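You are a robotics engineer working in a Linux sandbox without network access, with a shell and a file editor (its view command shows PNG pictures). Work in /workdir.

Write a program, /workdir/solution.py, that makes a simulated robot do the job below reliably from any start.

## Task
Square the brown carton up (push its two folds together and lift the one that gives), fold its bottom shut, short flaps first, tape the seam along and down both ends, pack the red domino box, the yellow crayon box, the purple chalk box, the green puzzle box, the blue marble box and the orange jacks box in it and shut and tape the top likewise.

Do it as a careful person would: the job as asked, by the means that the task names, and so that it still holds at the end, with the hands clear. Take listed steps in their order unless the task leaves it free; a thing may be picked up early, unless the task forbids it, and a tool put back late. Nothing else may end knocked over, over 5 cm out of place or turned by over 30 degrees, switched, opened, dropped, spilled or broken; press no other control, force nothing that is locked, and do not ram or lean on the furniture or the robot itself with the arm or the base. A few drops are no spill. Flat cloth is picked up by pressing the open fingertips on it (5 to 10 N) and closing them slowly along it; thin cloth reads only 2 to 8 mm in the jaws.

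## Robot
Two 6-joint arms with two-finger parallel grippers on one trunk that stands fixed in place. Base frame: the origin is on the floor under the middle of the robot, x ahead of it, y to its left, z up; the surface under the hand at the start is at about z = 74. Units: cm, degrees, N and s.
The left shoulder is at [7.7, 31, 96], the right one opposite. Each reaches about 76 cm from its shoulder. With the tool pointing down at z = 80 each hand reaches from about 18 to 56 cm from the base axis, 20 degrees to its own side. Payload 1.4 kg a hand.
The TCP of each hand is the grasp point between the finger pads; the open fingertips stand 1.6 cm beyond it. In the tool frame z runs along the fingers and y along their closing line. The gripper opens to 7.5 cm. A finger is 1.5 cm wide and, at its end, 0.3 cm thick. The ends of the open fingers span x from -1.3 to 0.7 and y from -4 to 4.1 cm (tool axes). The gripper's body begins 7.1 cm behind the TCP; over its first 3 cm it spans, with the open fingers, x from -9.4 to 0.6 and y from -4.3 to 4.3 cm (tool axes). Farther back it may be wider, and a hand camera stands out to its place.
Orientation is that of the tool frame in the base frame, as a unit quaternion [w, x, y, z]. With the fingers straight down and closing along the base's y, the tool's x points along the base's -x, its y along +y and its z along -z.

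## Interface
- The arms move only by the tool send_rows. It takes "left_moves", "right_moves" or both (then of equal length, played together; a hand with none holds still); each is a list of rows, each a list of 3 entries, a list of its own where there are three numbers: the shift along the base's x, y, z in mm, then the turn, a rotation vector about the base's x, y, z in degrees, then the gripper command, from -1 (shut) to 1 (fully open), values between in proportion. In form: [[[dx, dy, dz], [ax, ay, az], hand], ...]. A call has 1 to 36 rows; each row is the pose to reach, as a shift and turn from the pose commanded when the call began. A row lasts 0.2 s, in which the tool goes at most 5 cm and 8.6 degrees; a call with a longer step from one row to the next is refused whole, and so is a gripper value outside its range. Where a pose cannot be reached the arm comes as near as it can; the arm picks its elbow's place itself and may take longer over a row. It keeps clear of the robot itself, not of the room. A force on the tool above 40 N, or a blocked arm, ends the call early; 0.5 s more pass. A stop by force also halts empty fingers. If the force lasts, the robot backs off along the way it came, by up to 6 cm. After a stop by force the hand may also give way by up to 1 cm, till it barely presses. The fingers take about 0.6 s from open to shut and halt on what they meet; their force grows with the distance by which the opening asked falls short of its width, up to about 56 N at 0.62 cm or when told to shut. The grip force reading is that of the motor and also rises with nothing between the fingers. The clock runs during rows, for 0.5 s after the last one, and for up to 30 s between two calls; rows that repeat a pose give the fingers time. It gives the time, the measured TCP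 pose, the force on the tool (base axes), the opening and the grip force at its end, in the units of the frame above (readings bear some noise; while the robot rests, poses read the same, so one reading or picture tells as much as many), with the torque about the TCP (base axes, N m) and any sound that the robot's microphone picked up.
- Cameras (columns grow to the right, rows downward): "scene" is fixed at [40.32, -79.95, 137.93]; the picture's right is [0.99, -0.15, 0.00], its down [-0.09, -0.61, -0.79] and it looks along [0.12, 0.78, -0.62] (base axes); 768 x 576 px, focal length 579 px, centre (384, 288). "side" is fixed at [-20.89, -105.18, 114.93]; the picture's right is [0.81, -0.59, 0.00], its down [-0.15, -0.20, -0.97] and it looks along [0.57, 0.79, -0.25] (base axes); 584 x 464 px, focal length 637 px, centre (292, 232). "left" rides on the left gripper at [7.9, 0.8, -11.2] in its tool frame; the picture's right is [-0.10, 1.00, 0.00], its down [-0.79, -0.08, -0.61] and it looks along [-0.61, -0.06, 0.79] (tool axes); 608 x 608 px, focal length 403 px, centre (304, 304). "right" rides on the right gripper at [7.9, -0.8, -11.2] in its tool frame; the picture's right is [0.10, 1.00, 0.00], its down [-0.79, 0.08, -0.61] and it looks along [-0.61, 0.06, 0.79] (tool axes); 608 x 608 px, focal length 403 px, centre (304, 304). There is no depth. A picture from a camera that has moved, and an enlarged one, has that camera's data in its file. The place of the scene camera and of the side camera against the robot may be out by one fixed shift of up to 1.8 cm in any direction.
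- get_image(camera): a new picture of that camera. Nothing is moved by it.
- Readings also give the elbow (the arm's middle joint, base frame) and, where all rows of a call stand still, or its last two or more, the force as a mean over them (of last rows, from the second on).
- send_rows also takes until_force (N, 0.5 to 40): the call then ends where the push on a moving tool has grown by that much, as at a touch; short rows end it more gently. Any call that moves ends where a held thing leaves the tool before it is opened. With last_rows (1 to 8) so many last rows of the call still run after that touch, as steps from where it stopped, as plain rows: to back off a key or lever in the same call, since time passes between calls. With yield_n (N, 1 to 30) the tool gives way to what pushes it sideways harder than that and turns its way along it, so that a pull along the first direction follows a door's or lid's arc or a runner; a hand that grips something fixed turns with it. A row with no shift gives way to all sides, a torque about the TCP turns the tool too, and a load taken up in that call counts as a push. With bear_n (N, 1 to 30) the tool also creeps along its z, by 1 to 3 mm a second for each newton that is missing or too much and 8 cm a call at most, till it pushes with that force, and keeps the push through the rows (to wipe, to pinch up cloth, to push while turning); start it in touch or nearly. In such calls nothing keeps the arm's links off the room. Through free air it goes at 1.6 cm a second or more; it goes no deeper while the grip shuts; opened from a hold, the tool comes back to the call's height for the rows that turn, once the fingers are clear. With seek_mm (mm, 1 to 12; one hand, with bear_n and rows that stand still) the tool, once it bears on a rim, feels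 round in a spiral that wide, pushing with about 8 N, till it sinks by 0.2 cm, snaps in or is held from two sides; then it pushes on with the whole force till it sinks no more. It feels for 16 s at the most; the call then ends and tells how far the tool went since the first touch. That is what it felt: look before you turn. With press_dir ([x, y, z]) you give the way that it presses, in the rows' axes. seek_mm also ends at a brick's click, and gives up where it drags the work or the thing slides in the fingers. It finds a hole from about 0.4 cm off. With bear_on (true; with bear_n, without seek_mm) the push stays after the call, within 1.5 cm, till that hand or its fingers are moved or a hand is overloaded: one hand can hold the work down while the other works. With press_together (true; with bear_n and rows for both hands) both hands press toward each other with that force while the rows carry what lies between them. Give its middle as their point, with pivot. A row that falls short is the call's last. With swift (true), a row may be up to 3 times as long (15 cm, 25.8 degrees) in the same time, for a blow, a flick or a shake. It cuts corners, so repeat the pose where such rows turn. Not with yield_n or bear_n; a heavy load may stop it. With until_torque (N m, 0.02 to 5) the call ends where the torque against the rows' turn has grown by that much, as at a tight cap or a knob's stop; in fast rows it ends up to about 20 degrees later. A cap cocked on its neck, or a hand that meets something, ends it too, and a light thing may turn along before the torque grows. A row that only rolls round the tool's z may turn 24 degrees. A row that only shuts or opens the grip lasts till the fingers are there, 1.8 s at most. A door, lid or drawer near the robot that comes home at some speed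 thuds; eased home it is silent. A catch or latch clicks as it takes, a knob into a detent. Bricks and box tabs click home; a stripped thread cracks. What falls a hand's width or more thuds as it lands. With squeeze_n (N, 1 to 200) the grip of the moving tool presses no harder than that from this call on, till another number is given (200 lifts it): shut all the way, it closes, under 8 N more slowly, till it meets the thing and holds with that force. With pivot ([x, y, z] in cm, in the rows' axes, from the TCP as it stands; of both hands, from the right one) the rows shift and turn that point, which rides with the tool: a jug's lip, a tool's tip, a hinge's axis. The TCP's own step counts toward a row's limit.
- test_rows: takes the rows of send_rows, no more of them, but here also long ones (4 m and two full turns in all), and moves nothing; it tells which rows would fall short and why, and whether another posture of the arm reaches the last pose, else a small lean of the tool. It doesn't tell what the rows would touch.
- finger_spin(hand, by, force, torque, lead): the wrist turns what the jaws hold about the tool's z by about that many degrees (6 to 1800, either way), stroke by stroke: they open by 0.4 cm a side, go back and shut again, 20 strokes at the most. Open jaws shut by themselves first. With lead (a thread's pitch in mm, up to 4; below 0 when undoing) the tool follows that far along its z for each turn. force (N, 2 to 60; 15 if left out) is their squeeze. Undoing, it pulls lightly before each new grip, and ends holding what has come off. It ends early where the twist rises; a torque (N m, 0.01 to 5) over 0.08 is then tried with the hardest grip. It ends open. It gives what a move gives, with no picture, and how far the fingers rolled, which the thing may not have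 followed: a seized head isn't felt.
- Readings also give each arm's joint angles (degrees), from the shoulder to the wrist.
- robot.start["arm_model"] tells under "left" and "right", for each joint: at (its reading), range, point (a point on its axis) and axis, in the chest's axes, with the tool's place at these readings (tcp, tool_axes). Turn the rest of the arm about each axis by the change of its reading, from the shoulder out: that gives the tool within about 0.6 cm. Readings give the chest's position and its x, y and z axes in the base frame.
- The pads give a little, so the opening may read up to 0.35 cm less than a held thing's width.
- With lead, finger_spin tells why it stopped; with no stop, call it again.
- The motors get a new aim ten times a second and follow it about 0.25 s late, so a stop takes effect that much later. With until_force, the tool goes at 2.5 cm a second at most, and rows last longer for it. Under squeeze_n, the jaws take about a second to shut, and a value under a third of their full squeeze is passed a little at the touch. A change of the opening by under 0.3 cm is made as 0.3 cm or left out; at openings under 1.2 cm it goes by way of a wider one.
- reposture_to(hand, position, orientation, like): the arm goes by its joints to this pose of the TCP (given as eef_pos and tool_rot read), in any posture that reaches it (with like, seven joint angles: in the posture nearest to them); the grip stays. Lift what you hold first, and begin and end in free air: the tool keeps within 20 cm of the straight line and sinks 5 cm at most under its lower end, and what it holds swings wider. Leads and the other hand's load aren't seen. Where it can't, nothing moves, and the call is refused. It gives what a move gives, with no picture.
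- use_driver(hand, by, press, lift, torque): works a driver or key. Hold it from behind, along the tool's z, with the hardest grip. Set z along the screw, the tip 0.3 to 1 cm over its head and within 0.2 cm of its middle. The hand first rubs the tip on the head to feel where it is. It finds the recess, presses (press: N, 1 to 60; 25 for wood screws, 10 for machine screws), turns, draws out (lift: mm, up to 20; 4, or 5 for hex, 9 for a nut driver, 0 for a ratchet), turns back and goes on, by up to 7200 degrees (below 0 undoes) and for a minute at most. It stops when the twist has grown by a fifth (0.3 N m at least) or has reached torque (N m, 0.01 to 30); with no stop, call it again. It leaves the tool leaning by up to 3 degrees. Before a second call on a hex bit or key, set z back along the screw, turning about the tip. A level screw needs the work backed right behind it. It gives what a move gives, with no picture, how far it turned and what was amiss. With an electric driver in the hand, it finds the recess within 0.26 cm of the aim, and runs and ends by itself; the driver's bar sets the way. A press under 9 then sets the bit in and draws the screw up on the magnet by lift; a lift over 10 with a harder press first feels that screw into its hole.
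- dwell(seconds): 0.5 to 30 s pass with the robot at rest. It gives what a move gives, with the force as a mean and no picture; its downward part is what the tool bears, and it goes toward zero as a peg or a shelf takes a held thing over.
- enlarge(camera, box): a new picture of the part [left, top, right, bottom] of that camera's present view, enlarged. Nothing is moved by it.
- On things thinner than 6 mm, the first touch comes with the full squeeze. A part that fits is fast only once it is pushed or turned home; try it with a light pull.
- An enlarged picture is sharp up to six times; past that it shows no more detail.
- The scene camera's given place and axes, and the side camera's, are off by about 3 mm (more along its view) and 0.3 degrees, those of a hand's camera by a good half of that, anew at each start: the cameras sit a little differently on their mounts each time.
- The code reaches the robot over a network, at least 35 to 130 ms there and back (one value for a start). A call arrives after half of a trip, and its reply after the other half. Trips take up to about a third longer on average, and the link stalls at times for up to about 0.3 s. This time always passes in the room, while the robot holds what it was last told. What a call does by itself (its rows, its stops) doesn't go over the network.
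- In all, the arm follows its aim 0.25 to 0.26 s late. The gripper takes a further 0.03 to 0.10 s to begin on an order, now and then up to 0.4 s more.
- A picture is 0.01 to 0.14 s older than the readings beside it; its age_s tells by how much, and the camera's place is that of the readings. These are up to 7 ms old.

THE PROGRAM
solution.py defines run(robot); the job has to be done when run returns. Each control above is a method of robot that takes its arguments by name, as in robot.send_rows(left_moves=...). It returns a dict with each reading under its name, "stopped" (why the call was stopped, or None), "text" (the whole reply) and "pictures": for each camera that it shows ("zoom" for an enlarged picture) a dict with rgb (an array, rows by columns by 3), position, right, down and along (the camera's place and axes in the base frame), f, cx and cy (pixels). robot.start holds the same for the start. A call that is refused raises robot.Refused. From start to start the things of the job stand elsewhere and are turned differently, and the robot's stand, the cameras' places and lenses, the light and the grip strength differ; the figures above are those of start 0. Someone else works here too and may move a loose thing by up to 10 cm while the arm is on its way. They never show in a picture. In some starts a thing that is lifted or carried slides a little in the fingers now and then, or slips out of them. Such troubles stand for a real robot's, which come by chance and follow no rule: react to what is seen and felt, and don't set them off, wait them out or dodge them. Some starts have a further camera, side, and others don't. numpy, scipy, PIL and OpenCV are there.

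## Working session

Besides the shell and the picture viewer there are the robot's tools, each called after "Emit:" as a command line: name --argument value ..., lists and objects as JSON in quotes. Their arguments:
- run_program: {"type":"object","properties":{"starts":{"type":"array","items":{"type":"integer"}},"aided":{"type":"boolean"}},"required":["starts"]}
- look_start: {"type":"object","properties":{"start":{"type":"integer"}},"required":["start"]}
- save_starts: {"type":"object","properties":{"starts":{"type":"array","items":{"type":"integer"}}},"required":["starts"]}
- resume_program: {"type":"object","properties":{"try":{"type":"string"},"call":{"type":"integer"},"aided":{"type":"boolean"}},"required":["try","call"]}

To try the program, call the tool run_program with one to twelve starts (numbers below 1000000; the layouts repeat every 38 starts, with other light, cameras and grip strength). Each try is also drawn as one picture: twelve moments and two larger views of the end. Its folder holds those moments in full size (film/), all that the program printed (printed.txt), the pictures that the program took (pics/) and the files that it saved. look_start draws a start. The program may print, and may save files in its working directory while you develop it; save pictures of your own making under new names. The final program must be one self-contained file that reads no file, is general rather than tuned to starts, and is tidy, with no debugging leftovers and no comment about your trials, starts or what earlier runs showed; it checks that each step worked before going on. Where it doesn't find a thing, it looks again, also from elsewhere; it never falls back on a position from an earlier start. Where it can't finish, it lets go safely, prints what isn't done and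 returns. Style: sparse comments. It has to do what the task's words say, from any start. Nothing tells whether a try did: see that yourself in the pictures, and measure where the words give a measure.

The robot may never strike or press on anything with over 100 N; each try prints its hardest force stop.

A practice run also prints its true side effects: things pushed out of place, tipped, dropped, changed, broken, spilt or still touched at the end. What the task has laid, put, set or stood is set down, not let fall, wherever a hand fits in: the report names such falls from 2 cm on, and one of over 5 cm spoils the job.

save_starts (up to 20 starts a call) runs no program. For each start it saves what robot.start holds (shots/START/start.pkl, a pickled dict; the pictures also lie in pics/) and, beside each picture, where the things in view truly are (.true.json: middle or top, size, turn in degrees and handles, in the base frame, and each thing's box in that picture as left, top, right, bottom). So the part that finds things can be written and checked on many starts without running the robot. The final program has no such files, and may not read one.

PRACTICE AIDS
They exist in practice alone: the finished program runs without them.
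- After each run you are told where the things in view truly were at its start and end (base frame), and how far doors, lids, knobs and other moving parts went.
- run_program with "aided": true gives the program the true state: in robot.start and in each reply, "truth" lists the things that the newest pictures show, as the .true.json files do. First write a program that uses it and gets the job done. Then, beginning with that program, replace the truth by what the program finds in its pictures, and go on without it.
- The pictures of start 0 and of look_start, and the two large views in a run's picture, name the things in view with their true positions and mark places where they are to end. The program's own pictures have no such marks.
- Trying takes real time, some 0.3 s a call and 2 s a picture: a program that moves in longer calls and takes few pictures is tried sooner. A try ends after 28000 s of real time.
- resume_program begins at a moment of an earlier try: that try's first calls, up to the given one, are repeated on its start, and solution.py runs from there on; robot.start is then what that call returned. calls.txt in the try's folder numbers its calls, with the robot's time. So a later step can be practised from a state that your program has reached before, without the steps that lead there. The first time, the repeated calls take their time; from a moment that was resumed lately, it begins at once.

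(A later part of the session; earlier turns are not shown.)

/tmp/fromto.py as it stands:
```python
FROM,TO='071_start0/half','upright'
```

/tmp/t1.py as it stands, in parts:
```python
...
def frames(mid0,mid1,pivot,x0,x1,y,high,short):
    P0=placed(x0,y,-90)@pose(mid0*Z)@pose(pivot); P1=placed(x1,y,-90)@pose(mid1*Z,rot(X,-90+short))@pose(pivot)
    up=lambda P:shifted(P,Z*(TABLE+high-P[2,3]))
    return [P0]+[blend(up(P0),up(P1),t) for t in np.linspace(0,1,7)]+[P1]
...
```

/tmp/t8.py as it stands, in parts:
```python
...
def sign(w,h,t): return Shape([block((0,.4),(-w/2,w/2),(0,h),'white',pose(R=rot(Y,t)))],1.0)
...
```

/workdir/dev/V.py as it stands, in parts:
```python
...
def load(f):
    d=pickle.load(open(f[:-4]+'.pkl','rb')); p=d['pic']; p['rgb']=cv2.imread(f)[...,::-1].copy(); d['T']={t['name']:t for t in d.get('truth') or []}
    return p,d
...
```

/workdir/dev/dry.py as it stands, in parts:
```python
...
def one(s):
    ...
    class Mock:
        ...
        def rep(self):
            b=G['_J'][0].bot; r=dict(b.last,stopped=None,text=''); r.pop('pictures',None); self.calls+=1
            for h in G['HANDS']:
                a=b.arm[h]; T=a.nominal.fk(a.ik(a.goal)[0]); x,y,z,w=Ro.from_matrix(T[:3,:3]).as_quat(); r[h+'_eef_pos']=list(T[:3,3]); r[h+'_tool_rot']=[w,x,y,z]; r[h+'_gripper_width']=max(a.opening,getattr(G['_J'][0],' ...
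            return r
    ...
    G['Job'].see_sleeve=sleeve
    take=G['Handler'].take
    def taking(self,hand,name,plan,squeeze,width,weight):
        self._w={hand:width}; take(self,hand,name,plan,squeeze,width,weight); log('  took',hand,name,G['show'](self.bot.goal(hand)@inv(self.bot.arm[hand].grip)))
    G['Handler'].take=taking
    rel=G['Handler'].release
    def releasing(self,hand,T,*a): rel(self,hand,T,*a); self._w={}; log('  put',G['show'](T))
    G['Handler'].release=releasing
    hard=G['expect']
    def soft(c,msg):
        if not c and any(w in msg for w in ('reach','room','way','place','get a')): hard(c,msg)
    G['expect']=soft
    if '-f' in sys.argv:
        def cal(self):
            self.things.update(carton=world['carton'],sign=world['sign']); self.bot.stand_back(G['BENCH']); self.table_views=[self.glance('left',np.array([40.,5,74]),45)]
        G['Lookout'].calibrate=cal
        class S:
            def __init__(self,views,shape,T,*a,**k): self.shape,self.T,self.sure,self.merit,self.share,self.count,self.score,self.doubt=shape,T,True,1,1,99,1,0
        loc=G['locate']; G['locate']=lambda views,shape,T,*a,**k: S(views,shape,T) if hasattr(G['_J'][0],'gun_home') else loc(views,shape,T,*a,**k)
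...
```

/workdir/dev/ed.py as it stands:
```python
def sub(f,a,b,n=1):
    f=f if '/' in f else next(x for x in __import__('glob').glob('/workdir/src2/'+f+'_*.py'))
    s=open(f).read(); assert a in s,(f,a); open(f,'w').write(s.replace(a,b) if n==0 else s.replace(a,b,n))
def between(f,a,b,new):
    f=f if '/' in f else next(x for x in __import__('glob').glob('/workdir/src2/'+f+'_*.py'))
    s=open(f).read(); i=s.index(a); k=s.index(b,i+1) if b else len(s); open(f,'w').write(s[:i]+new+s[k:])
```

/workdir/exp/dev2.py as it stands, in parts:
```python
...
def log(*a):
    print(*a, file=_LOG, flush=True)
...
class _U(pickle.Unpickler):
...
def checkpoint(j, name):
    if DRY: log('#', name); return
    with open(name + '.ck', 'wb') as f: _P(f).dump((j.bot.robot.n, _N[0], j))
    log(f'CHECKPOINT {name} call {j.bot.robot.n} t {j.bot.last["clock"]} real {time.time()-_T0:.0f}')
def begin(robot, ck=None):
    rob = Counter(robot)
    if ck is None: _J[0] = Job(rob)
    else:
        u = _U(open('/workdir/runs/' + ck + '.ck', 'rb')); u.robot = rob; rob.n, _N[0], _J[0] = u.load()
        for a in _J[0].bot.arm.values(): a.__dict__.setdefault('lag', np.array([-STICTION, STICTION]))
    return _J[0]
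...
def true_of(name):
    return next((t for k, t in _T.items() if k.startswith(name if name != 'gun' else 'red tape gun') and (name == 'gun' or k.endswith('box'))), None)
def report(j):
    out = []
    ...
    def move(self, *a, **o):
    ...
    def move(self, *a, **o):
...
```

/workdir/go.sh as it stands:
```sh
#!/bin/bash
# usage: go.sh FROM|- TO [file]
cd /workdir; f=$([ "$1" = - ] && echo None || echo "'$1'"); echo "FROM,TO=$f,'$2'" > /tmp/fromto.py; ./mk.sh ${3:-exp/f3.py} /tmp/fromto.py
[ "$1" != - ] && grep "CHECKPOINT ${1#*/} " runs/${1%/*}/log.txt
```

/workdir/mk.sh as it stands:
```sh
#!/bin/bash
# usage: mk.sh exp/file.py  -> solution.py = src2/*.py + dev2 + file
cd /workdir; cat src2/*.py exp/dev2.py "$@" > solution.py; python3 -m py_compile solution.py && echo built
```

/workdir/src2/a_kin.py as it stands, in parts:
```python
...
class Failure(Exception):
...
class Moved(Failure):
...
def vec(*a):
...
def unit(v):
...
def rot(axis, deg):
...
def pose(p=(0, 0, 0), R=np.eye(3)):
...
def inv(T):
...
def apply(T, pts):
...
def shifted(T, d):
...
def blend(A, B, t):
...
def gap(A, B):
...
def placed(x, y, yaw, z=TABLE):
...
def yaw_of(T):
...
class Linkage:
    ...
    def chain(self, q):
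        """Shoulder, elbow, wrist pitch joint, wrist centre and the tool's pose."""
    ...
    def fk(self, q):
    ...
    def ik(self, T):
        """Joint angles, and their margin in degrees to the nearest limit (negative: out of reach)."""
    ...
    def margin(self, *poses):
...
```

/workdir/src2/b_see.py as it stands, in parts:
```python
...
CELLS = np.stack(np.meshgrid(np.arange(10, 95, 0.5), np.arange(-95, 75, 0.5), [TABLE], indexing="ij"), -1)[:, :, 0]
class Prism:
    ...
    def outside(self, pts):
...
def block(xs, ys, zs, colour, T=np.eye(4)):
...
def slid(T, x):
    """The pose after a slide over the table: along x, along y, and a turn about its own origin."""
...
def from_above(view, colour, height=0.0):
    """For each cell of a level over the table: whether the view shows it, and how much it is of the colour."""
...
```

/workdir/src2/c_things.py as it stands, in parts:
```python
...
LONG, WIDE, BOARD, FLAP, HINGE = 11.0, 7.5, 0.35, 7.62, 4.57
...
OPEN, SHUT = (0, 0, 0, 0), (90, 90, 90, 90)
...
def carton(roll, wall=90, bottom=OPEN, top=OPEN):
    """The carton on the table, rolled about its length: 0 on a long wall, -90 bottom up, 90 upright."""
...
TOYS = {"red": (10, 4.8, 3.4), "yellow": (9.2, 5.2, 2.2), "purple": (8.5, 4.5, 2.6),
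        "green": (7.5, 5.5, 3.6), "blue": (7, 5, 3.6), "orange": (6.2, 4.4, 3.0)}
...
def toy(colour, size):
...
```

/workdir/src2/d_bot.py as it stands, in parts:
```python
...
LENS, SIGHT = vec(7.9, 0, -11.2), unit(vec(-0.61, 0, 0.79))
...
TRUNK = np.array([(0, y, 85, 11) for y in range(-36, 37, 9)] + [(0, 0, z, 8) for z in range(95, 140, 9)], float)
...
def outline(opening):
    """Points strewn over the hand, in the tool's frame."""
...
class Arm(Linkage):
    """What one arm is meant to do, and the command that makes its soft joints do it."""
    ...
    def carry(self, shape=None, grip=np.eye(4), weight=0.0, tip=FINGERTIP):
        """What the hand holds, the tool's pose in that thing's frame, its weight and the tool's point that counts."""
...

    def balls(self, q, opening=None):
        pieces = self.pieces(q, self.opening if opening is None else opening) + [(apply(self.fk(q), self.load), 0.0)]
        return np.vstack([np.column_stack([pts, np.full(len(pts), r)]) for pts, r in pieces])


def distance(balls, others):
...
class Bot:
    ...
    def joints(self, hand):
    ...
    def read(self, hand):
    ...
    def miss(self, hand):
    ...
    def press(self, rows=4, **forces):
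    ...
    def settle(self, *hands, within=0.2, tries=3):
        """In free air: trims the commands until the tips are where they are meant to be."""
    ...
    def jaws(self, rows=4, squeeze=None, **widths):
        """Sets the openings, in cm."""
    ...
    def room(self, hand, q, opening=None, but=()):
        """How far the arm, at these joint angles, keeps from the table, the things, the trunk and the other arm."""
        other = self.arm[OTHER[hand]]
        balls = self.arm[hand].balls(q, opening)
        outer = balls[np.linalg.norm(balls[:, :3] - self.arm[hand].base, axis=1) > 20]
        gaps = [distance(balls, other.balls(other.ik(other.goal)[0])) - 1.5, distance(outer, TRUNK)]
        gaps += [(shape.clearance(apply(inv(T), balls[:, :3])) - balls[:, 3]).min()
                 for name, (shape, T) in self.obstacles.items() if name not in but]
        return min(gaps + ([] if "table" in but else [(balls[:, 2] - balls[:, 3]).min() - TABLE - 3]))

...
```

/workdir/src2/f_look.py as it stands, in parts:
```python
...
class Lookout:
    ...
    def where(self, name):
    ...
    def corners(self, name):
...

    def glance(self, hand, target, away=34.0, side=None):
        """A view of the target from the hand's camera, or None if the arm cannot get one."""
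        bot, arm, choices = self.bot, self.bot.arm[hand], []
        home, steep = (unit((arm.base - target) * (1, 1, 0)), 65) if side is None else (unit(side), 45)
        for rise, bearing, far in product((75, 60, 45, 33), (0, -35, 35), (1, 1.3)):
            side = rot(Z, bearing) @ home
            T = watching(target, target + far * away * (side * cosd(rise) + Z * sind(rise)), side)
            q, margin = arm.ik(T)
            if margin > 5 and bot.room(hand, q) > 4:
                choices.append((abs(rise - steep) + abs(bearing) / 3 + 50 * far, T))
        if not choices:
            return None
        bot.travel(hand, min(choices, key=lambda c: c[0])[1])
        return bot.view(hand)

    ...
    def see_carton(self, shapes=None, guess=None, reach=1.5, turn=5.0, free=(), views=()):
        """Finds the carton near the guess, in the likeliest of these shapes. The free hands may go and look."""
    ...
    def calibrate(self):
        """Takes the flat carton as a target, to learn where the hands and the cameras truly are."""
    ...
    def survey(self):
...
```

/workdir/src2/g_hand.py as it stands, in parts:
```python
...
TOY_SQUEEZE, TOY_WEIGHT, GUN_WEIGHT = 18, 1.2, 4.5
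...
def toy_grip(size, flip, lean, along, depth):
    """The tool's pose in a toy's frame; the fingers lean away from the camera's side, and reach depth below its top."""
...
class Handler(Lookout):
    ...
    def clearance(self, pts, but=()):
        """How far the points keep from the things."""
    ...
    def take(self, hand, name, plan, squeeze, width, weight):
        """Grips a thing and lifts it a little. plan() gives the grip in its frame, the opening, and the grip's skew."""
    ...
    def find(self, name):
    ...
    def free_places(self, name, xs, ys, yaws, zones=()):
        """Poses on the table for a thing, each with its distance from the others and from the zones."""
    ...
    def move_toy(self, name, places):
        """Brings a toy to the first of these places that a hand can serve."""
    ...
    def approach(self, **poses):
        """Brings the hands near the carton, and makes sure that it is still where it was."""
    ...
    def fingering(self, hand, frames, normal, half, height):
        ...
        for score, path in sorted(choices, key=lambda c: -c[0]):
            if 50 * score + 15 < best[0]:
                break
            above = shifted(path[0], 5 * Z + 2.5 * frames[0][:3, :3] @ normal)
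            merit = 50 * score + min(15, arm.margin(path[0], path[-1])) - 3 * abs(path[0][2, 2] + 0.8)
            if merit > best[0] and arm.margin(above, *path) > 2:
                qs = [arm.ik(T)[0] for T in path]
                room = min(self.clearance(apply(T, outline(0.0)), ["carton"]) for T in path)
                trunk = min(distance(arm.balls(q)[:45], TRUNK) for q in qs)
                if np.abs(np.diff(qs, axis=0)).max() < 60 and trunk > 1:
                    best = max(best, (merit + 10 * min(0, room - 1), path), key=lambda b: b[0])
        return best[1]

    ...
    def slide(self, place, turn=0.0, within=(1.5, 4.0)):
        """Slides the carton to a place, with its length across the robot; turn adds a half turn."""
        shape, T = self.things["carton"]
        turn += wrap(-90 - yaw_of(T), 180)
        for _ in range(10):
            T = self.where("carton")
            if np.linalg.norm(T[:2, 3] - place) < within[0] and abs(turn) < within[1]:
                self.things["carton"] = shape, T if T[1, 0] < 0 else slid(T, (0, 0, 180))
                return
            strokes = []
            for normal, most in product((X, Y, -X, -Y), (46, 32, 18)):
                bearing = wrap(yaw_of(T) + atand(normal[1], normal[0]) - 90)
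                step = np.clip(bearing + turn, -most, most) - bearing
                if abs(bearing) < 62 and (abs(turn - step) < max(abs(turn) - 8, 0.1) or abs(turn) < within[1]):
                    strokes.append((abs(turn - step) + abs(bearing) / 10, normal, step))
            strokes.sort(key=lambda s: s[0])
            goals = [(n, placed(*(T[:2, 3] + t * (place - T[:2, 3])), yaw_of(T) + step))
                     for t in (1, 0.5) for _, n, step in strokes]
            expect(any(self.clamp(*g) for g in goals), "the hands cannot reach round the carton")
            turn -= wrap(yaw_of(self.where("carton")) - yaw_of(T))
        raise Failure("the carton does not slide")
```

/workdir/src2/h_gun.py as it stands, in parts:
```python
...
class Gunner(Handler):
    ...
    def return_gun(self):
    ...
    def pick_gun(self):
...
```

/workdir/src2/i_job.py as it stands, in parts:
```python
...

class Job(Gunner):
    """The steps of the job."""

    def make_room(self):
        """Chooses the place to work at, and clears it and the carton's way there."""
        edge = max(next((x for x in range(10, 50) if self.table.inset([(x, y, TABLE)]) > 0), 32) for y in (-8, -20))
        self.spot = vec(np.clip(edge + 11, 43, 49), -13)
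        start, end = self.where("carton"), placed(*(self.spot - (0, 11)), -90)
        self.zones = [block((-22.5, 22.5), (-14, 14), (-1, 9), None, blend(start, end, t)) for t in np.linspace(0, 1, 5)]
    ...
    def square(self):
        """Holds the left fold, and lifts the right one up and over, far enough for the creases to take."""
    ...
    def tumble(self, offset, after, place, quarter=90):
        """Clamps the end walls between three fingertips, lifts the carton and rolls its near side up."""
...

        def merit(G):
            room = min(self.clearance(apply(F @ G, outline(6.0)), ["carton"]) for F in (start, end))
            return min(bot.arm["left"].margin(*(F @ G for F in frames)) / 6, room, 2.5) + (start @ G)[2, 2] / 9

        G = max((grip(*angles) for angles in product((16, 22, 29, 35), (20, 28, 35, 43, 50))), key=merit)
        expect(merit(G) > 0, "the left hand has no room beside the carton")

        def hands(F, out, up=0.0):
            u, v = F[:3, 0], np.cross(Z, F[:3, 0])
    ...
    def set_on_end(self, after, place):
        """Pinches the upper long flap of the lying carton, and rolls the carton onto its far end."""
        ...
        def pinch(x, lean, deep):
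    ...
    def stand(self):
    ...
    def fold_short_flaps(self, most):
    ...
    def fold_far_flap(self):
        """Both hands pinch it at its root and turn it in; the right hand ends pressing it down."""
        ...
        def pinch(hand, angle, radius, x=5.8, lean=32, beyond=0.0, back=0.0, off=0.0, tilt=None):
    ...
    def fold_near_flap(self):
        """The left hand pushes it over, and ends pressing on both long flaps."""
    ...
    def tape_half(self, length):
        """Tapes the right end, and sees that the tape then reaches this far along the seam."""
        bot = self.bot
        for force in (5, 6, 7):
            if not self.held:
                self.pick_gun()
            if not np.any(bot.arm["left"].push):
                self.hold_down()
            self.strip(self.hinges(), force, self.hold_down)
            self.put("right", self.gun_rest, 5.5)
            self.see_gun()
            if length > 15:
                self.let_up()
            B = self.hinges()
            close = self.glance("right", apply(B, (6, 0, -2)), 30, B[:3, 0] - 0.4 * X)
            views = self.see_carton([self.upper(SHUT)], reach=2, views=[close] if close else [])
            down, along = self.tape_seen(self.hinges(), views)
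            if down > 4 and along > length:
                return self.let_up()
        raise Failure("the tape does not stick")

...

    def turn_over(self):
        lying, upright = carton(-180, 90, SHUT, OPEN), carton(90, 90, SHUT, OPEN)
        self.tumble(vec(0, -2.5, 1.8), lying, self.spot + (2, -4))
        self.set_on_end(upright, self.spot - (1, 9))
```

View /workdir/pics/a.png

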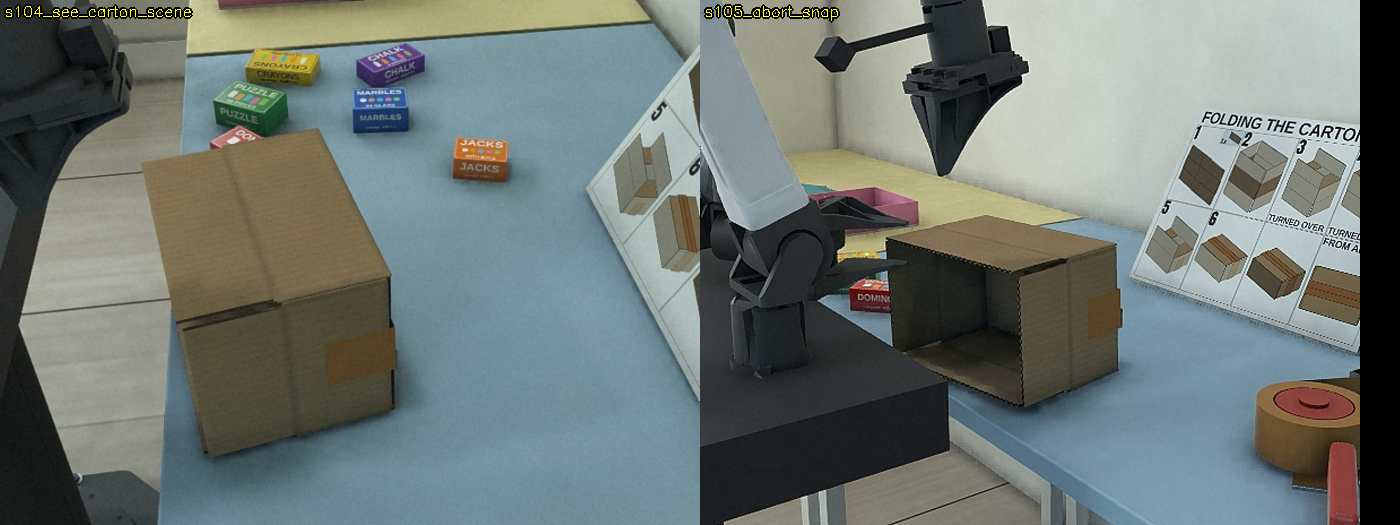

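```bash
cd /workdir; cat dev/V.py | head -60; python3 - <<'E'
import pickle,numpy as np,sys
sys.path.insert(0,'dev')
G={'__name__':'x'}
src=''.join(open(f).read() for f in sorted(__import__('glob').glob('src2/*.py')))
exec(src,G); globals().update(G)
f=open('runs/072_start0/joints.pk','rb'); L=[]
while 1:
    try: L.append(pickle.load(f))
    except EOFError: break
n,name,k,d=L[-1]
a=Arm('left')
for q in d['left'][:2]:
    b=a.balls(q,4.5); outer=b[np.linalg.norm(b[:,:3]-a.base,axis=1)>20]
    D=np.linalg.norm(outer[:,None,:3]-TRUNK[:,:3],axis=2)-outer[:,3:]-TRUNK[:,3]
    i,j=np.unravel_index(D.argmin(),D.shape)
    print(q.round(0),D.min().round(1),outer[i].round(1),TRUNK[j]); print([np.round(p,1) for p in a.chain(q)[:4]], apply(a.fk(q),LENS).round(1))
E
grep -h "robot's body" runs/*/log.txt runs/*/printed.txt | cut -c1-200 | head
```

```text
import glob, pickle, json, os, sys, time
for _f in sorted(glob.glob('/workdir/src2/*.py')): exec(open(_f).read())
np.set_printoptions(precision=2, suppress=True, linewidth=200)
def save(name,im): cv2.imwrite('/workdir/pics/'+name+'.png',np.ascontiguousarray(im[...,::-1]))
def truths(s):
    T={}
    for f in glob.glob(f'/workdir/shots/{s}/pics/*.true.json'):
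        d=json.load(open(f)); d=d if isinstance(d,list) else d.get('things',d)
        for t in d: T.setdefault(t['name'],t)
    return T
def flat_true(T):
    ref={'left wall':(-3.5,0),'back wall':(15,0),'right wall':(18.5,0),'front bottom flap':(0,-8.4),'front top flap':(0,8.4),'back bottom flap':(15,-8.4),'back top flap':(15,8.4),'left bottom flap':(-3.5,-8),'left top flap':(-3.5,8),'right bottom flap':(18.5,-8),'right top flap':(18.5,8)}
    A=np.array([v for k,v in ref.items() if 'brown carton '+k in T]); B=np.array([T['brown carton '+k]['centre'][:2] for k in ref if 'brown carton '+k in T])
    a,b=A-A.mean(0),B-B.mean(0); yaw=atand((a[:,0]*b[:,1]-a[:,1]*b[:,0]).sum(),(a*b).sum()); R=rot(Z,yaw)
    return pose((*(B.mean(0)-R[:2,:2]@A.mean(0)),74),R)@pose((7.5,0,0))
class Fake:
    def __init__(self,start): self.start=start
def startbot(s): return Bot(Fake(pickle.load(open(f'/workdir/shots/{s}/start.pkl','rb'))))
def load(f):
    d=pickle.load(open(f[:-4]+'.pkl','rb')); p=d['pic']; p['rgb']=cv2.imread(f)[...,::-1].copy(); d['T']={t['name']:t for t in d.get('truth') or []}
    return p,d
def loadview(b,f):
    p,d=load(f); b.last=d['last']; v=b.view(f[:-4].split('_')[-1],picture=p); v.truth=d['T']; return v
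def draw(v,items,k=1.0,mask=True,crop=None):
    im=cv2.resize((v.rgb*255*(.55+.45*v.free[...,None] if mask else 1)).astype('u1'),None,fx=k,fy=k,interpolation=cv2.INTER_CUBIC); allp=[]
    for sh,T in items:
        p,al,ac,out,_=sh.seen_from(apply(inv(T),v.T[:3,3])); allp.append(v.project(apply(T,p))*k)
        for a,b,o in zip(v.project(apply(T,p-.15*al))*k-.5,v.project(apply(T,p+.15*al))*k-.5,out):
            if np.abs(a).max()<5000 and np.abs(b).max()<5000: cv2.line(im,tuple((a*8).round().astype(int).tolist()),tuple((b*8).round().astype(int).tolist()),(255,0,255) if o else (0,255,0),1,cv2.LINE_AA,3)
    if crop:
        P=np.vstack(allp); lo=np.maximum(P.min(0)-crop,0).astype(int); hi=np.maximum((P.max(0)+crop).astype(int),lo+5); im=im[lo[1]:hi[1],lo[0]:hi[0]]
    return im
def tile(ims,cols,w=None):
    if w: ims=[cv2.resize(i,None,fx=w/max(i.shape[:2]),fy=w/max(i.shape[:2]),interpolation=cv2.INTER_AREA) for i in ims if i.size]
    H=max(i.shape[0] for i in ims); W=max(i.shape[1] for i in ims); ims=[np.pad(i,((0,H-i.shape[0]),(0,W-i.shape[1]),(0,0))) for i in ims]; ims+=[ims[0]*0]*(-len(ims)%cols)
    return np.vstack([np.hstack(ims[i:i+cols]) for i in range(0,len(ims),cols)])
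def calibrated(s):
    b=startbot(s); a,b.scene_error,b.G=pickle.load(open(f'/tmp/cal{s}.pkl','rb'))
    for h in a: b.arm[h].offset,b.arm[h].shift,b.arm[h].mount=a[h]
    return b
def jsonview(b,f,h,w=7.5):
    p=json.load(open(f[:-4]+'.json')); p['rgb']=cv2.imread(f)[...,::-1].copy()
    if h in HANDS:
        st=b.robot.start; b.last=st; M=inv(b.reported(h))@camera_pose(st['pictures'][h]); T=camera_pose(p)@inv(M); x,y,z,ww=Rotation.from_matrix(T[:3,:3]).as_quat()
        b.last={**st,h+'_eef_pos':T[:3,3],h+'_tool_rot':[ww,x,y,z],h+'_gripper_width':w}
    return b.view(h,picture=p)
def fitted(s):
    b=startbot(s); v=b.view('scene',picture=b.last['pictures']['scene']); v.T=pickle.load(open('/tmp/scenefits.pkl','rb'))[s]; return b,v
class _U(pickle.Unpickler):
    def persistent_load(self, k): return None if k=='robot' else globals().get(k) or globals()['Lookout']
def kept(f):
    d=_U(open(f[:-4]+'.pk','rb')).load(); rgb=cv2.imread(f)[...,::-1].copy(); v=View(dict(rgb=rgb,f=d['f'],cx=d['c'][0],cy=d['c'][1]),d['T'])
    v.free=np.unpackbits(d['free'])[:rgb[...,0].size].reshape(rgb.shape[:2]).astype('f4'); v.develop(np.ones(3) if d['gains'] is None else d['gains']); v.things,v.truth,v.camera=d['things'],d['truth'],d['camera']; return v
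def ck(name): return _U(open('/workdir/runs/'+name+'.ck','rb')).load()[2]
[ 81.  44. 134. -86. 121. -86.] -3.5 [10.3  3.1 90.7  4.6] [ 0.  0. 85. 11.]
[array([ 6.3, 28. , 96. ]), array([  9.2,   9.9, 114.9]), array([10.3,  3.1, 90.7]), array([11.5, -4.2, 90.4])] [24.3 -0.4 89.5]
[ 81.  41. 134. -83. 121. -85.] -2.6 [10.4  2.8 92.2  4.6] [ 0.  0. 85. 11.]
[array([ 6.3, 28. , 96. ]), array([  9.1,  11. , 116. ]), array([10.4,  2.8, 92.2]), array([11.6, -4.5, 92.1])] [24.4 -0.7 91. ]
  !! STOP row 2 (row 2: the arm would meet the robot's body; short by 1.2 cm and 1.0 degrees)
  !! STOP row 13 (row 13: the arm would meet the robot's body; short by 0.4 cm and 1.0 degrees)
  !! STOP row 3 (row 3: the arm would meet the robot's body; short by 1.3 cm and 3.0 degrees)
  !! STOP row 1 (row 1: the arm would meet the robot's body; short by 3.3 cm and 3.0 degrees)
  !! STOP row 1 (row 1: the arm would meet the robot's body; short by 4.4 cm and 6.0 degrees)
  !! STOP row 2 (row 2: the arm would meet the robot's body; short by 0.8 cm and 0.0 degrees)
  !! STOP row 1 (row 1: the arm would meet the robot's body; short by 2.3 cm and 2.0 degrees)
  !! STOP row 2 (row 2: the arm would meet the robot's body; short by 2.3 cm and 2.0 degrees)
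  !! STOP row 15 (row 15: the arm would meet the robot's body; short by 0.9 cm and 2.0 degrees)
  !! STOP row 1 (row 1: the arm would meet the robot's body; short by 1.4 cm and 4.0 degrees)
```

```bash
cd /workdir; cat > dev/slots.py <<'E'
exec(open('/workdir/dev/V.py').read())
UP=carton(90,90,SHUT,OPEN)
def stow(name,u,side,roll,under,lean,depth,off,edge):
    size=TOYS[name]; e=np.sign(u)
    grip=toy_grip(size,0 if e>0 else 180,lean,-e*off,depth)
    S=pose((u,side*edge,0.7+under),rot(X,side*roll))@pose((0,side*size[1]/2,0))
    flat=pose((u,side*(edge+size[1]/2),0.7+under))
    way=[pose((0.4*u,0,19.5)),pose((0.85*u,0,9)),pose((0.93*u,side*0.55*S[1,3]*side,S[2,3]+4.0),rot(X,side*roll*0.6)),S]
    return grip,way,flat
def check(name,args,packed,verbose=False):
    grip,way,flat=stow(name,*args); sh=toy(name,TOYS[name]); out=[]
    for A,B in zip(way,way[1:]):
        r=[]
        for t in np.linspace(0,1,6):
            F=blend(A,B,t); hand=apply(F@grip,outline(TOYS[name][1]+0.8)); load=apply(F,sh.rows[:,0])
            walls=lambda P:min(p.outside(P).min() for p in UP.parts if p.corners[:,2].max()>2)
            others=lambda P:min([s.clearance(apply(inv(T),P)).min() for s,T in packed]+[9])
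            r.append((walls(hand),walls(load),others(hand),others(load)))
        out.append(np.min(r,0))
    return np.array(out),flat
if __name__=='__main__':
    S={"red": (-5.2, 1, 25, 0,24,1.7,.8,2.0), "yellow": (-5.3, -1, 25, 0,24,1.6,.8,1.5), "purple": (5.1, -1, 23, 0,24,1.7,.7,1.6), "green": (5.0, 1, 22, 0,24,1.7,.5,1.3),
         "blue": (1, -1, 22, 2.6,24,1.7,-2,1.3), "orange": (1, 1, 22, 3.6,24,1.7,-1.8,1.6)}
    packed=[]
    for n,a in S.items():
        r,flat=check(n,a,packed); print(n,a,'hand-wall,toy-wall,hand-toys,toy-toys per leg:',r.T.round(1).tolist()); packed.append((toy(n,TOYS[n]),flat))
E
python3 dev/slots.py; python3 - <<'E'
import pickle,numpy as np
W=pickle.load(open('/workdir/dev/worlds.pkl','rb'))
o=[]
for s in range(38):
    T=W[s]['table']; 
    f=lambda y:(T[0,3]+(y-T[1,3])*T[0,1]/T[1,1])
    o.append((s,round(f(-26)),round(f(0))))
print(o)
E
```

```text
red (-5.2, 1, 25, 0, 24, 1.7, 0.8, 2.0) hand-wall,toy-wall,hand-toys,toy-toys per leg: [[1.7, 0.9, 0.3], [1.6, 1.2, 0.8], [9.0, 9.0, 9.0], [9.0, 9.0, 9.0]]
yellow (-5.3, -1, 25, 0, 24, 1.6, 0.8, 1.5) hand-wall,toy-wall,hand-toys,toy-toys per leg: [[1.1, 0.8, 0.4], [1.9, 1.5, 1.1], [5.5, 1.4, 0.1], [4.9, 1.5, 1.5]]
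purple (5.1, -1, 23, 0, 24, 1.7, 0.7, 1.6) hand-wall,toy-wall,hand-toys,toy-toys per leg: [[1.4, 0.7, 0.6], [2.4, 2.0, 1.6], [5.8, 3.0, 2.0], [4.9, 1.7, 1.3]]
green (5.0, 1, 22, 0, 24, 1.7, 0.5, 1.3) hand-wall,toy-wall,hand-toys,toy-toys per leg: [[1.5, 0.6, 0.6], [3.0, 2.6, 1.1], [6.8, 3.5, 0.5], [4.9, 1.4, 1.2]]
blue (1, -1, 22, 2.6, 24, 1.7, -2, 1.3) hand-wall,toy-wall,hand-toys,toy-toys per leg: [[1.7, 0.8, -0.0], [5.0, 3.1, 1.6], [6.6, 5.1, 1.2], [4.7, 3.4, 0.1]]
orange (1, 1, 22, 3.6, 24, 1.7, -1.8, 1.6) hand-wall,toy-wall,hand-toys,toy-toys per leg: [[1.6, 1.1, -0.2], [5.3, 3.4, 1.8], [3.4, 2.8, 0.5], [2.1, 1.7, -0.0]]
[(0, 29, 29), (1, 29, 29), (2, 30, 30), (3, 19, 19), (4, 24, 24), (5, 24, 24), (6, 32, 32), (7, 29, 29), (8, 29, 29), (9, 26, 26), (10, 13, 13), (11, 19, 19), (12, 34, 34), (13, 24, 24), (14, 24, 24), (15, 24, 24), (16, 19, 19), (17, 34, 34), (18, 29, 29), (19, 13, 13), (20, 24, 24), (21, 29, 29), (22, 29, 29), (23, 29, 29), (24, 29, 29), (25, 29, 29), (26, 38, 38), (27, 19, 19), (28, 33, 33), (29, 18, 18), (30, 24, 24), (31, 90, 56), (32, 27, 27), (33, 28, 28), (34, 24, 24), (35, 24, 24), (36, 34, 34), (37, 29, 29)]
```

```bash
cd /workdir; cat > /tmp/opt.py <<'E'
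__name__='x'; exec(open('/workdir/dev/slots.py').read())
rng=np.random.default_rng(0)
S={"red": (-5.2, 1, 25, 0,22,1.7,.8,2.0), "yellow": (-5.3, -1, 25, 0,22,1.6,.8,1.5), "purple": (5.1, -1, 23, 0,22,1.7,.7,1.6), "green": (5.0, 1, 22, 0,22,1.7,.5,1.3),
         "blue": (0.2, -1, 20, 2.6,6,1.7,-.5,1.3), "orange": (.2, 1, 20, 3.6,6,1.7,-.5,1.6)}
packed=[]
for n,a in S.items():
    def f(a):
        r,flat=check(n,a,packed); m=min(r[:,:2].min(),r[:,2].min()+.2,(r[:,3].min() if a[3]==0 else 9))
        return min(m,7.6-a[7]-TOYS[n][1]+.6)-.01*a[2]-.05*abs(a[6])
    a=np.array(a,float); b=f(a)
    for i in range(150):
        c=a+rng.normal(size=8)*(0,0,1.5,0,1.5,0,.3,.2)*(rng.random(8)<.6); v=f(c)
        if v>b: a,b=c,v
    r,flat=check(n,a,packed); print(n,a.round(1),r.T.round(1).tolist()); packed.append((toy(n,TOYS[n]),flat))
E
time python3 /tmp/opt.py
```

```text
red [-5.2  1.  15.   0.  24.7  1.7  0.1  0.9] [[1.6, 1.2, 0.8], [1.6, 1.2, 0.8], [9.0, 9.0, 9.0], [9.0, 9.0, 9.0]]
yellow [-5.3 -1.  18.2  0.  32.4  1.6 -0.1  1.4] [[0.7, 0.7, 0.2], [1.9, 1.5, 1.1], [5.5, 1.4, -0.1], [4.9, 0.9, 0.8]]
purple [ 5.1 -1.  19.8  0.  23.6  1.7  0.2  1.7] [[1.5, 1.3, 1.0], [2.4, 2.0, 1.5], [5.8, 3.5, 2.3], [4.9, 1.0, 1.0]]
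green [ 5.   1.  19.2  0.  23.2  1.7  0.   1.2] [[1.5, 0.8, 0.8], [3.0, 2.6, 1.1], [6.8, 3.5, 0.7], [4.9, 1.1, 1.1]]
blue [ 0.2 -1.  20.7  2.6 -0.1  1.7 -0.1  1.6] [[1.6, 1.1, 1.1], [5.0, 2.9, 1.3], [6.6, 5.1, 1.1], [4.7, 3.3, 0.1]]
orange [ 0.2  1.  20.2  3.6  6.3  1.7 -1.1  1.9] [[1.6, 1.5, 1.2], [5.3, 3.1, 1.4], [3.4, 2.8, 0.9], [2.1, 1.7, -0.0]]
real	0m9.273s
user	0m9.286s
sys	0m0.065s
```

```bash
cd /workdir; cat > /tmp/opt.py <<'E'
__name__='x'; exec(open('/workdir/dev/slots.py').read())
for roll,edge in ((20,1.5),(22,1.6),(23,1.8)):
  packed=[]; print(roll,edge)
  for n,(u,s,under) in dict(red=(-5,1,0),yellow=(-5,-1,0),purple=(5,-1,0),green=(5,1,0),blue=(.01,-1,2.6),orange=(.01,1,3.6)).items():
    a=(u,s,roll,under,24 if abs(u)>1 else 2,1.7,0.3 if abs(u)>1 else 0,edge)
    r,flat=check(n,a,packed); print('  ',n,r.T.round(1).tolist()); packed.append((toy(n,TOYS[n]),flat))
E
python3 /tmp/opt.py
```

```text
20 1.5
   red [[1.7, 1.1, 1.1], [1.7, 1.3, 1.0], [9.0, 9.0, 9.0], [9.0, 9.0, 9.0]]
   yellow [[1.0, 0.9, 0.5], [2.1, 1.7, 1.1], [5.4, 1.3, 0.0], [4.9, 1.1, 1.1]]
   purple [[1.4, 1.0, 1.2], [2.5, 2.1, 1.7], [5.8, 3.0, 2.1], [4.9, 1.2, 0.9]]
   green [[1.5, 0.8, 0.7], [3.0, 2.6, 0.8], [6.8, 3.4, 0.7], [4.9, 1.2, 1.0]]
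   blue [[1.6, 1.1, 1.1], [5.0, 2.9, 1.3], [6.6, 5.0, 1.2], [4.7, 3.3, 0.0]]
   orange [[1.6, 1.4, 1.4], [5.3, 3.4, 1.9], [3.4, 2.8, 0.5], [2.1, 1.7, 0.0]]
22 1.6
   red [[1.7, 1.0, 0.7], [1.7, 1.3, 1.0], [9.0, 9.0, 9.0], [9.0, 9.0, 9.0]]
   yellow [[1.0, 1.0, 0.6], [2.1, 1.7, 1.1], [5.4, 1.3, 0.1], [4.9, 1.2, 1.2]]
   purple [[1.4, 1.0, 0.8], [2.5, 2.1, 1.7], [5.8, 3.0, 2.1], [4.9, 1.4, 0.9]]
   green [[1.5, 0.7, 0.7], [3.0, 2.5, 0.8], [6.8, 3.4, 0.7], [4.9, 1.2, 1.0]]
   blue [[1.6, 1.1, 1.0], [5.0, 2.9, 1.3], [6.6, 5.1, 1.3], [4.7, 3.4, 0.0]]
   orange [[1.6, 1.3, 1.3], [5.3, 3.4, 1.8], [3.4, 2.8, 0.6], [2.1, 1.7, -0.0]]
23 1.8
   red [[1.7, 1.0, 0.6], [1.7, 1.3, 1.0], [9.0, 9.0, 9.0], [9.0, 9.0, 9.0]]
   yellow [[1.0, 1.0, 0.5], [2.1, 1.7, 0.9], [5.4, 1.3, 0.2], [4.9, 1.5, 1.5]]
   purple [[1.4, 1.0, 0.8], [2.5, 2.1, 1.6], [5.8, 3.0, 2.1], [4.9, 1.7, 0.9]]
   green [[1.5, 0.7, 0.7], [3.0, 2.4, 0.6], [6.8, 3.4, 1.0], [4.9, 1.2, 1.0]]
   blue [[1.6, 1.1, 0.9], [5.0, 2.8, 1.1], [6.6, 5.1, 1.5], [4.7, 3.4, 0.0]]
   orange [[1.6, 1.3, 1.3], [5.3, 3.3, 1.6], [3.4, 2.8, 0.7], [2.1, 1.8, -0.0]]
```

```bash
cd /workdir; python3 - <<'E'
exec(open('dev/ed.py').read())
sub('d','''    def balls(self, q, opening=None):''','''    def from_trunk(self, q):
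        balls = self.balls(q)
        return distance(balls[np.linalg.norm(balls[:, :3] - self.base, axis=1) > 20], TRUNK)

    def balls(self, q, opening=None):''')
sub('d','''        outer = balls[np.linalg.norm(balls[:, :3] - self.arm[hand].base, axis=1) > 20]
        gaps = [distance(balls, other.balls(other.ik(other.goal)[0])) - 1.5, distance(outer, TRUNK)]''','''        gaps = [distance(balls, other.balls(other.ik(other.goal)[0])) - 1.5, self.arm[hand].from_trunk(q)]''')
sub('g','trunk = min(distance(arm.balls(q)[:45], TRUNK) for q in qs)\n                if np.abs(np.diff(qs, axis=0)).max() < 60 and trunk > 1:','if np.abs(np.diff(qs, axis=0)).max() < 60 and min(map(arm.from_trunk, qs)) > 0:')
sub('i','''        def merit(G):
            room = before.clearance(apply(G, outline(3.0))).min()
            margins = [arm.margin(frames[0] @ G) + 8, arm.margin(frames[-1] @ shifted(G, -4.5 * Y))]
            return min(*margins, 6, 30 * room - 9) + G[1, 3] - near - abs(G[0, 3]) / 2

        G = max((pinch(*p) for p in product((1, 0, -2, -4), (45, 52, 60, 68), (2.6, 3.2, 4))), key=merit)
        clear = shifted(G, (near - 2.6 - G[1, 3]) * Y - X)
''','''        def before_edge(G):
            return shifted(G, (near - 2.6 - G[1, 3]) * Y - X)

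        def merit(G):
            room, q = before.clearance(apply(G, outline(3.0))).min(), arm.ik(T @ before_edge(G))[0]
            margins = [arm.margin(T @ G) + 8, arm.margin(frames[-1] @ shifted(G, -4.5 * Y)), 5 * arm.from_trunk(q) + 6]
            return min(*margins, 6, 30 * room - 9) + G[1, 3] - near - abs(G[0, 3]) / 2

        G = max((pinch(*p) for p in product((1, 0, -2, -4), (45, 52, 60, 68), (2.6, 3.2, 4))), key=merit)
        clear = before_edge(G)
        log('  pinch', G[:3, 3], merit(G), arm.from_trunk(arm.ik(T @ clear)[0]))
''')
between('i','    def turn_over(self):',None,'''    def turn_over(self):
        self.tumble(vec(0, -2.5, 1.8), LYING, self.spot + (4, -6))
        self.slide(self.spot + (2, -7), within=(4, 7))
        self.set_on_end(UPRIGHT, self.spot - (1, 7))

    def way_in(self, name):
        """The toy's poses from over the carton down to its place, where it stands on its inner edge."""
        x, side, under = SLOTS[name]
        last = pose((x, 1.5 * side, 2 * BOARD + under), rot(X, 21 * side)) @ pose(side * TOYS[name][1] / 2 * Y)
        poses = [pose((0.4 * x, 0, 19.5)), pose((0.85 * x, 0, 9)),
                 pose(last[:3, 3] * (0.93, 0.55, 1) + 4 * Z, rot(X, 13 * side)), last]
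        return [self.where("carton") @ P @ pose(R=rot(Z, 180 * (x < 0))) for P in poses]

    def stow(self, name):
        """Lowers the toy that the right hand holds into the carton, and takes the hand out."""
        bot, arm = self.bot, self.bot.arm["right"]
        self.approach(right=self.way_in(name)[0] @ arm.grip)
        way = [T @ arm.grip for T in self.way_in(name)]
        bot.move(right=shifted(way[0], -3 * Z))
        bot.settle("right")
        bot.move(right=way[1:3], step=1.3, turn=3)
        bot.settle("right", within=0.3, tries=int(np.linalg.norm(bot.miss("right")) < 1))
        bot.move(right=way[3], step=0.7, turn=2)
        arm.weight = 0.0
        bot.press(right=-1.5 * Z, rows=3)
        bot.press(right=0 * Z, rows=1)
        bot.jaws(right=TOYS[name][1] + 0.9)
        del self.held["right"]
        arm.carry()
        bot.move(right=shifted(way[3], -2.2 * way[3][:3, 2] + 0.5 * Z), step=0.7)
        bot.move(right=way[2::-1], opening={"right": 3}, step=1.8)

    def in_carton(self, name):
        T = self.where("carton")
        view = self.glance("right", T[:3, 3] + 4 * Z, 29, T[:3, 0], 75)
        self.see_carton(reach=2, views=[view] if view else [])
        within = (np.abs(apply(inv(self.where("carton")), CELLS)[..., :2]) < (LONG, WIDE)).all(-1)
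        return view is not None and 0.25 * from_above(view, name, 4 + SLOTS[name][2])[1][within].sum() > 7

    def pack(self, name):
        size = TOYS[name]
        grip, opening = toy_grip(size, 0, 24 if SLOTS[name][0] else 3, 0, 1.7), size[1] + 2

        def handy(T):
            return max((self.ease("right", slid(T, (0, 0, turn)) @ grip, opening, [name]), turn) for turn in (0, 180))

        def places():
            T = self.where("carton")
            found = self.free_places(name, np.arange(27, 54, 3), np.arange(-11, 11, 3), (0, 30, 60, 90, -40),
                                     [block((-14, 14), (-11, 11), (-1, 9), None, T)])
            found.sort(key=lambda p: gap(p[1], placed(38, -3, 30))[0] + abs(yaw_of(p[1]) - 30) / 15 - min(p[0], 6))
            return (T for room, T in found[:80] if room > 2 and handy(T)[0] > 0.8)

        def plan():
            shape, T = self.things[name]
            ease, turn = handy(T)
            if ease < 0.2:
                raise Moved(f"the {name} box has moved")
            self.things[name] = shape, slid(T, (0, 0, turn))
            return grip, opening, np.eye(4)

        for _ in range(4):
            if handy(self.where(name))[0] < 0.6:
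                self.move_toy(name, places)
            self.take("right", name, plan, TOY_SQUEEZE, size[1], TOY_WEIGHT)
            self.stow(name)
            if self.in_carton(name):
                return
            self.find(name)
        raise Failure(f"the {name} box is not in the carton")

    def ready_to_pack(self):
        self.slide(vec(self.spot[0] - 3 if self.spot[0] < 46 else 43, -26), within=(2, 5))
''')
sub('i','''class Job(Gunner):''','''LYING, UPRIGHT = carton(-180, 90, SHUT, OPEN), carton(90, 90, SHUT, OPEN)
# where along the carton, on which side of it, and on how high a layer
SLOTS = {"red": (-5, 1, 0), "yellow": (-5, -1, 0), "purple": (5, -1, 0), "green": (5, 1, 0),
         "blue": (0, -1, 2.6), "orange": (0, 1, 3.6)}


class Job(Gunner):''')
between('f','    def glance(','            side = rot(Z','''    def glance(self, hand, target, away=34.0, side=None, steep=65):
        """A view of the target from the hand's camera, or None if the arm cannot get one."""
        bot, arm, choices = self.bot, self.bot.arm[hand], []
        home = unit((arm.base - target) * (1, 1, 0) if side is None else side)
        for rise, bearing, far in product((75, 60, 45, 33), (0, -35, 35), (1, 1.3)):
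''')
sub('i','30, B[:3, 0] - 0.4 * X)','30, B[:3, 0] - 0.4 * X, 45)')
sub('g','''            for normal, most in product((X, Y, -X, -Y), (46, 32, 18)):''','''            for normal, most in product((X, -X, Y, -Y)[:4 if shape.roll % 180 else 2], (46, 32, 18)):''')
E
cat > exp/f3.py <<'E'
STEPS=[('survey',lambda j:(j.calibrate(),j.survey(),report(j))),('room',lambda j:(j.make_room(),report(j))),('square',lambda j:j.square()),('stand',lambda j:j.stand()),
 ('short',lambda j:(j.slide(j.spot),j.fold_short_flaps(120))),('far',lambda j:j.fold_far_flap()),('near',lambda j:j.fold_near_flap()),('gun',lambda j:j.pick_gun()),('half',lambda j:j.tape_half(12)),
 ('turned',lambda j:j.slide(j.spot,turn=180)),('taped',lambda j:j.tape_half(20.5)),('upright',lambda j:j.turn_over()),('ready',lambda j:j.ready_to_pack()),
 *[(n,lambda j,n=n:(j.pack(n),log('  TOY',n,true_of(n) and (true_of(n)['centre'],true_of(n)['yaw'],true_of(n)['tilt'])))) for n in TOYS],
 ('back',lambda j:j.slide(j.spot)),('short2',lambda j:j.fold_short_flaps(118)),('far2',lambda j:j.fold_far_flap()),('near2',lambda j:j.fold_near_flap()),('half2',lambda j:j.tape_half(12)),
 ('turned2',lambda j:j.slide(j.spot,turn=180)),('taped2',lambda j:j.tape_half(20.5)),('end',lambda j:j.return_gun())]
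def main(robot):
    j=begin(robot,FROM)
    names=[n for n,_ in STEPS]
    for name,f in STEPS[names.index(FROM.split('/')[1])+1 if FROM else 0:names.index(TO)+1]: f(j); checkpoint(j,name)
E
python3 - <<'E'
exec(open('/workdir/dev/ed.py').read())
sub('/workdir/dev/dry.py','self.shape,self.T,self.sure,self.merit,self.share,self.count,self.score,self.doubt=shape,T,True,1,1,99,1,0','self.shape,self.T,self.sure,self.merit,self.share,self.count,self.score,self.doubt=shape,T,True,1,1,99,1,0; self.fair=True')
sub('/workdir/dev/dry.py',"    hard=G['expect']","    inc=G['Job'].in_carton\n    G['Job'].in_carton=lambda self,n:(inc(self,n),setattr(self,'_w',{}),True)[2]\n    hard=G['expect']")
sub('/workdir/dev/dry.py',"r=dict(b.last,stopped=None,text='')","r=dict(b.last,stopped=None,text='heard: rip')")
E
./go.sh - end; time python3 dev/dry.py 0 -v -f -e -l
```

```text
built
0: 26s calls 699 rows 4693 pics 130 {'main:2230>fold_near_flap:1938': np.float64(10.1), 'main:2230>fold_near_flap:1942': np.float64(10.1), 'up_the_wall:1583>go:1577': np.float64(10.5), 'up_the_wall:1586>go:1577': np.float64(10.5), 'up_the_wall:1588>go:1577': np.float64(10.5), 'strip:1598>go:1577': np.float64(10.5), 'strip:1599>go:1577': np.float64(10.5), 'strip:1600>go:1577': np.float64(10.5), 'strip:1601>go:1577': np.float64(10.5), 'strip:1606>go:1577': np.float64(10.5), 'strip:1605>hold_down:1955': np.float64(9.9), 'strip:1605>hold_down:1959': np.float64(10.3), 'strip:1607>go:1577': np.float64(10.5), 'strip:1608>go:1577': np.float64(10.5), 'strip:1609>go:1577': np.float64(10.5), 'strip:1613>go:1577': np.float64(10.5), 'tape_half:1968>hold_down:1959': np.float64(10.5)}{}
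   carton(48.3,-24.8,-98) sign(76.2,-20.4,2) gun(62.7,-55.7,1) red(37.5,9.7,-49) yellow(51.6,4.6,54) purple(56.7,30.1,27) green(37.5,21.1,-34) blue(53.6,18.3,-5) orange(64.0,6.0,-16)
# survey
  took right gun (62.7,-55.7,1)
  put (53.0,-55.0,35)
  took left yellow (51.6,4.6,54)
  put (42.0,32.0,-20)
# room
# square
  pinch [-1.19 -9.93 15.53] 0.22968638454806545 -1.1641536287940486
# stand
# short
# far
# near
  took right gun (53.0,-55.0,35)
# gun
  tape [ 6 22] rips 31 False
# half
# turned
  tape [ 6 22] rips 29 False
# taped
  pinch [-3.19 -9.93 15.53] 5.678617505138609 2.624110123374221
# upright
# ready
  took right red (37.5,9.7,131)
  TOY red None
# red
  took left yellow (42.0,32.0,-20)
  put (39.0,-2.0,30)
  took right yellow (39.0,-2.0,30)
  TOY yellow None
# yellow
  took left purple (56.7,30.1,27)
  took right purple (39.0,-2.0,30)
  TOY purple None
# purple
  took left green (37.5,21.1,-34)
  took right green (39.0,-2.0,30)
  TOY green None
# green
  took left blue (53.6,18.3,-5)
  took right blue (39.0,-2.0,30)
  TOY blue None
# blue
  took left orange (64.0,6.0,-16)
  took right orange (39.0,-2.0,30)
  TOY orange None
# orange
# back
# short2
# far2
# near2
# half2
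# turned2
# taped2
  put (62.7,-55.7,1)
# end
real	0m26.612s
user	0m26.147s
sys	0m0.551s
```

```bash
cd /workdir; cat exp/f3.py > exp/x1.py; echo "watch2('stow',r=20,parts=1)" >> exp/x1.py; ./go.sh 072_start0/taped yellow exp/x1.py
```

```text
built
CHECKPOINT taped call 516 t 780.9 real 362
```

Emit:
resume_program --try "072_start0" --call 516 --aided true

```text
start 0: the program ran to its end; ended at 1042 s after 156 calls; force stops 0; side effects: none; picture: runs/073_start0/film.png
truly, at the start (base frame, cm): brown carton middle [49.4, -17.4, 74.2], turned -98.0 degrees; red domino box middle [37.5, 9.6, 75.7], turned -49.0 degrees; brown carton inside top [45.4, -16.8, 81.8], turned -98.0 degrees; yellow crayon box middle [51.6, 4.5, 75.1], turned -126.0 degrees; purple chalk box middle [56.7, 30.0, 75.3], turned 27.0 degrees; green puzzle box middle [37.5, 21.0, 75.8], turned -34.0 degrees; blue marble box middle [53.7, 18.2, 75.8], turned -5.0 degrees; orange jacks box middle [64.0, 5.9, 75.5], turned -16.0 degrees; brown carton left bottom flap middle [41.9, -12.7, 74.8], turned to 0.0 degrees (shut 90.0, open 0.0); brown carton front bottom flap middle [41.1, -16.2, 74.2], turned to 0.0 degrees (shut 90.0, open 0.0); brown carton left wall middle [49.9, -13.9, 74.8], turned to 2.0 degrees (shut 90.0, open 0.0); brown carton back bottom flap middle [38.9, -31.0, 75.1], turned to 0.0 degrees (shut 90.0, open 0.0); brown carton right bottom flap middle [38.8, -34.5, 74.4], turned to -0.0 degrees (shut 90.0, open 0.0); brown carton back wall middle [47.2, -32.2, 75.1], turned to 178.0 degrees (shut 90.0, open 0.0); brown carton left top flap middle [57.8, -15.0, 74.8], turned to 0.0 degrees (shut 90.0, open 0.0); pink gift tray middle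 [50.0, 62.8, 76.5], turned -90.0 degrees
truly, at the end (base frame, cm): brown carton middle [32.7, -25.9, 78.7], turned 85.0 degrees; red domino box middle [44.1, -21.8, 76.4], turned 85.0 degrees; brown carton inside top [40.4, -26.5, 74.8], turned 85.0 degrees; yellow crayon box middle [42.1, 32.0, 75.1], turned 162.0 degrees; purple chalk box middle [56.7, 30.0, 75.3], turned 27.0 degrees; green puzzle box middle [37.5, 21.0, 75.8], turned -34.0 degrees; blue marble box middle [53.7, 18.1, 75.8], turned -5.0 degrees; orange jacks box middle [64.0, 5.9, 75.5], turned -16.0 degrees; brown carton front top flap middle [33.0, -25.9, 87.1], turned to 4.4 degrees (shut 90.0, open 0.0); brown carton back top flap middle [48.0, -26.5, 87.1], turned to 0.3 degrees (shut 90.0, open 0.0); brown carton left top flap middle [39.5, -37.3, 86.7], turned to 0.0 degrees (shut 90.0, open 0.0); brown carton right top flap middle [41.3, -15.0, 86.7], turned to -0.0 degrees (shut 90.0, open 0.0); brown carton back wall middle [48.1, -26.5, 78.7], turned to 92.6 degrees (shut 90.0, open 0.0); brown carton left wall middle [39.5, -37.3, 78.7], turned to 87.4 degrees (shut 90.0, open 0.0); brown carton right wall middle [41.3, -15.0, 78.7], turned to 87.4 degrees (shut 90.0, open 0.0); brown carton front bottom flap middle [36.5, -26.2, 74.2], turned to 90.2 degrees (shut 90.0, open 0.0)
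truly, parts that move: brown carton left bottom flap turns from 90 (shut) to 0 (open) degrees: 0 at the start, 0 to 90 on the way, 89.9 at the end; brown carton front bottom flap turns from 90 (shut) to 0 (open) degrees: 0 at the start, 0 to 90.3 on the way, 90.2 at the end; brown carton left wall turns from 90 (shut) to 0 (open) degrees: 2 at the start, 2 to 87.4 on the way, 87.4 at the end; brown carton back bottom flap turns from 90 (shut) to 0 (open) degrees: 0 at the start, 0 to 90.3 on the way, 90.1 at the end; brown carton right bottom flap turns from 90 (shut) to 0 (open) degrees: -0 at the start, -0 to 90 on the way, 89.9 at the end; brown carton back wall turns from 90 (shut) to 0 (open) degrees: 178 at the start, 92.6 to 178 on the way, 92.6 at the end; brown carton left top flap turns from 90 (shut) to 0 (open) degrees: 0 at the start, 0 to 0 on the way, 0 at the end; brown carton right wall turns from 90 (shut) to 0 (open) degrees: 87.4 at the start, 87.4 to 87.4 on the way, 87.4 at the end
```

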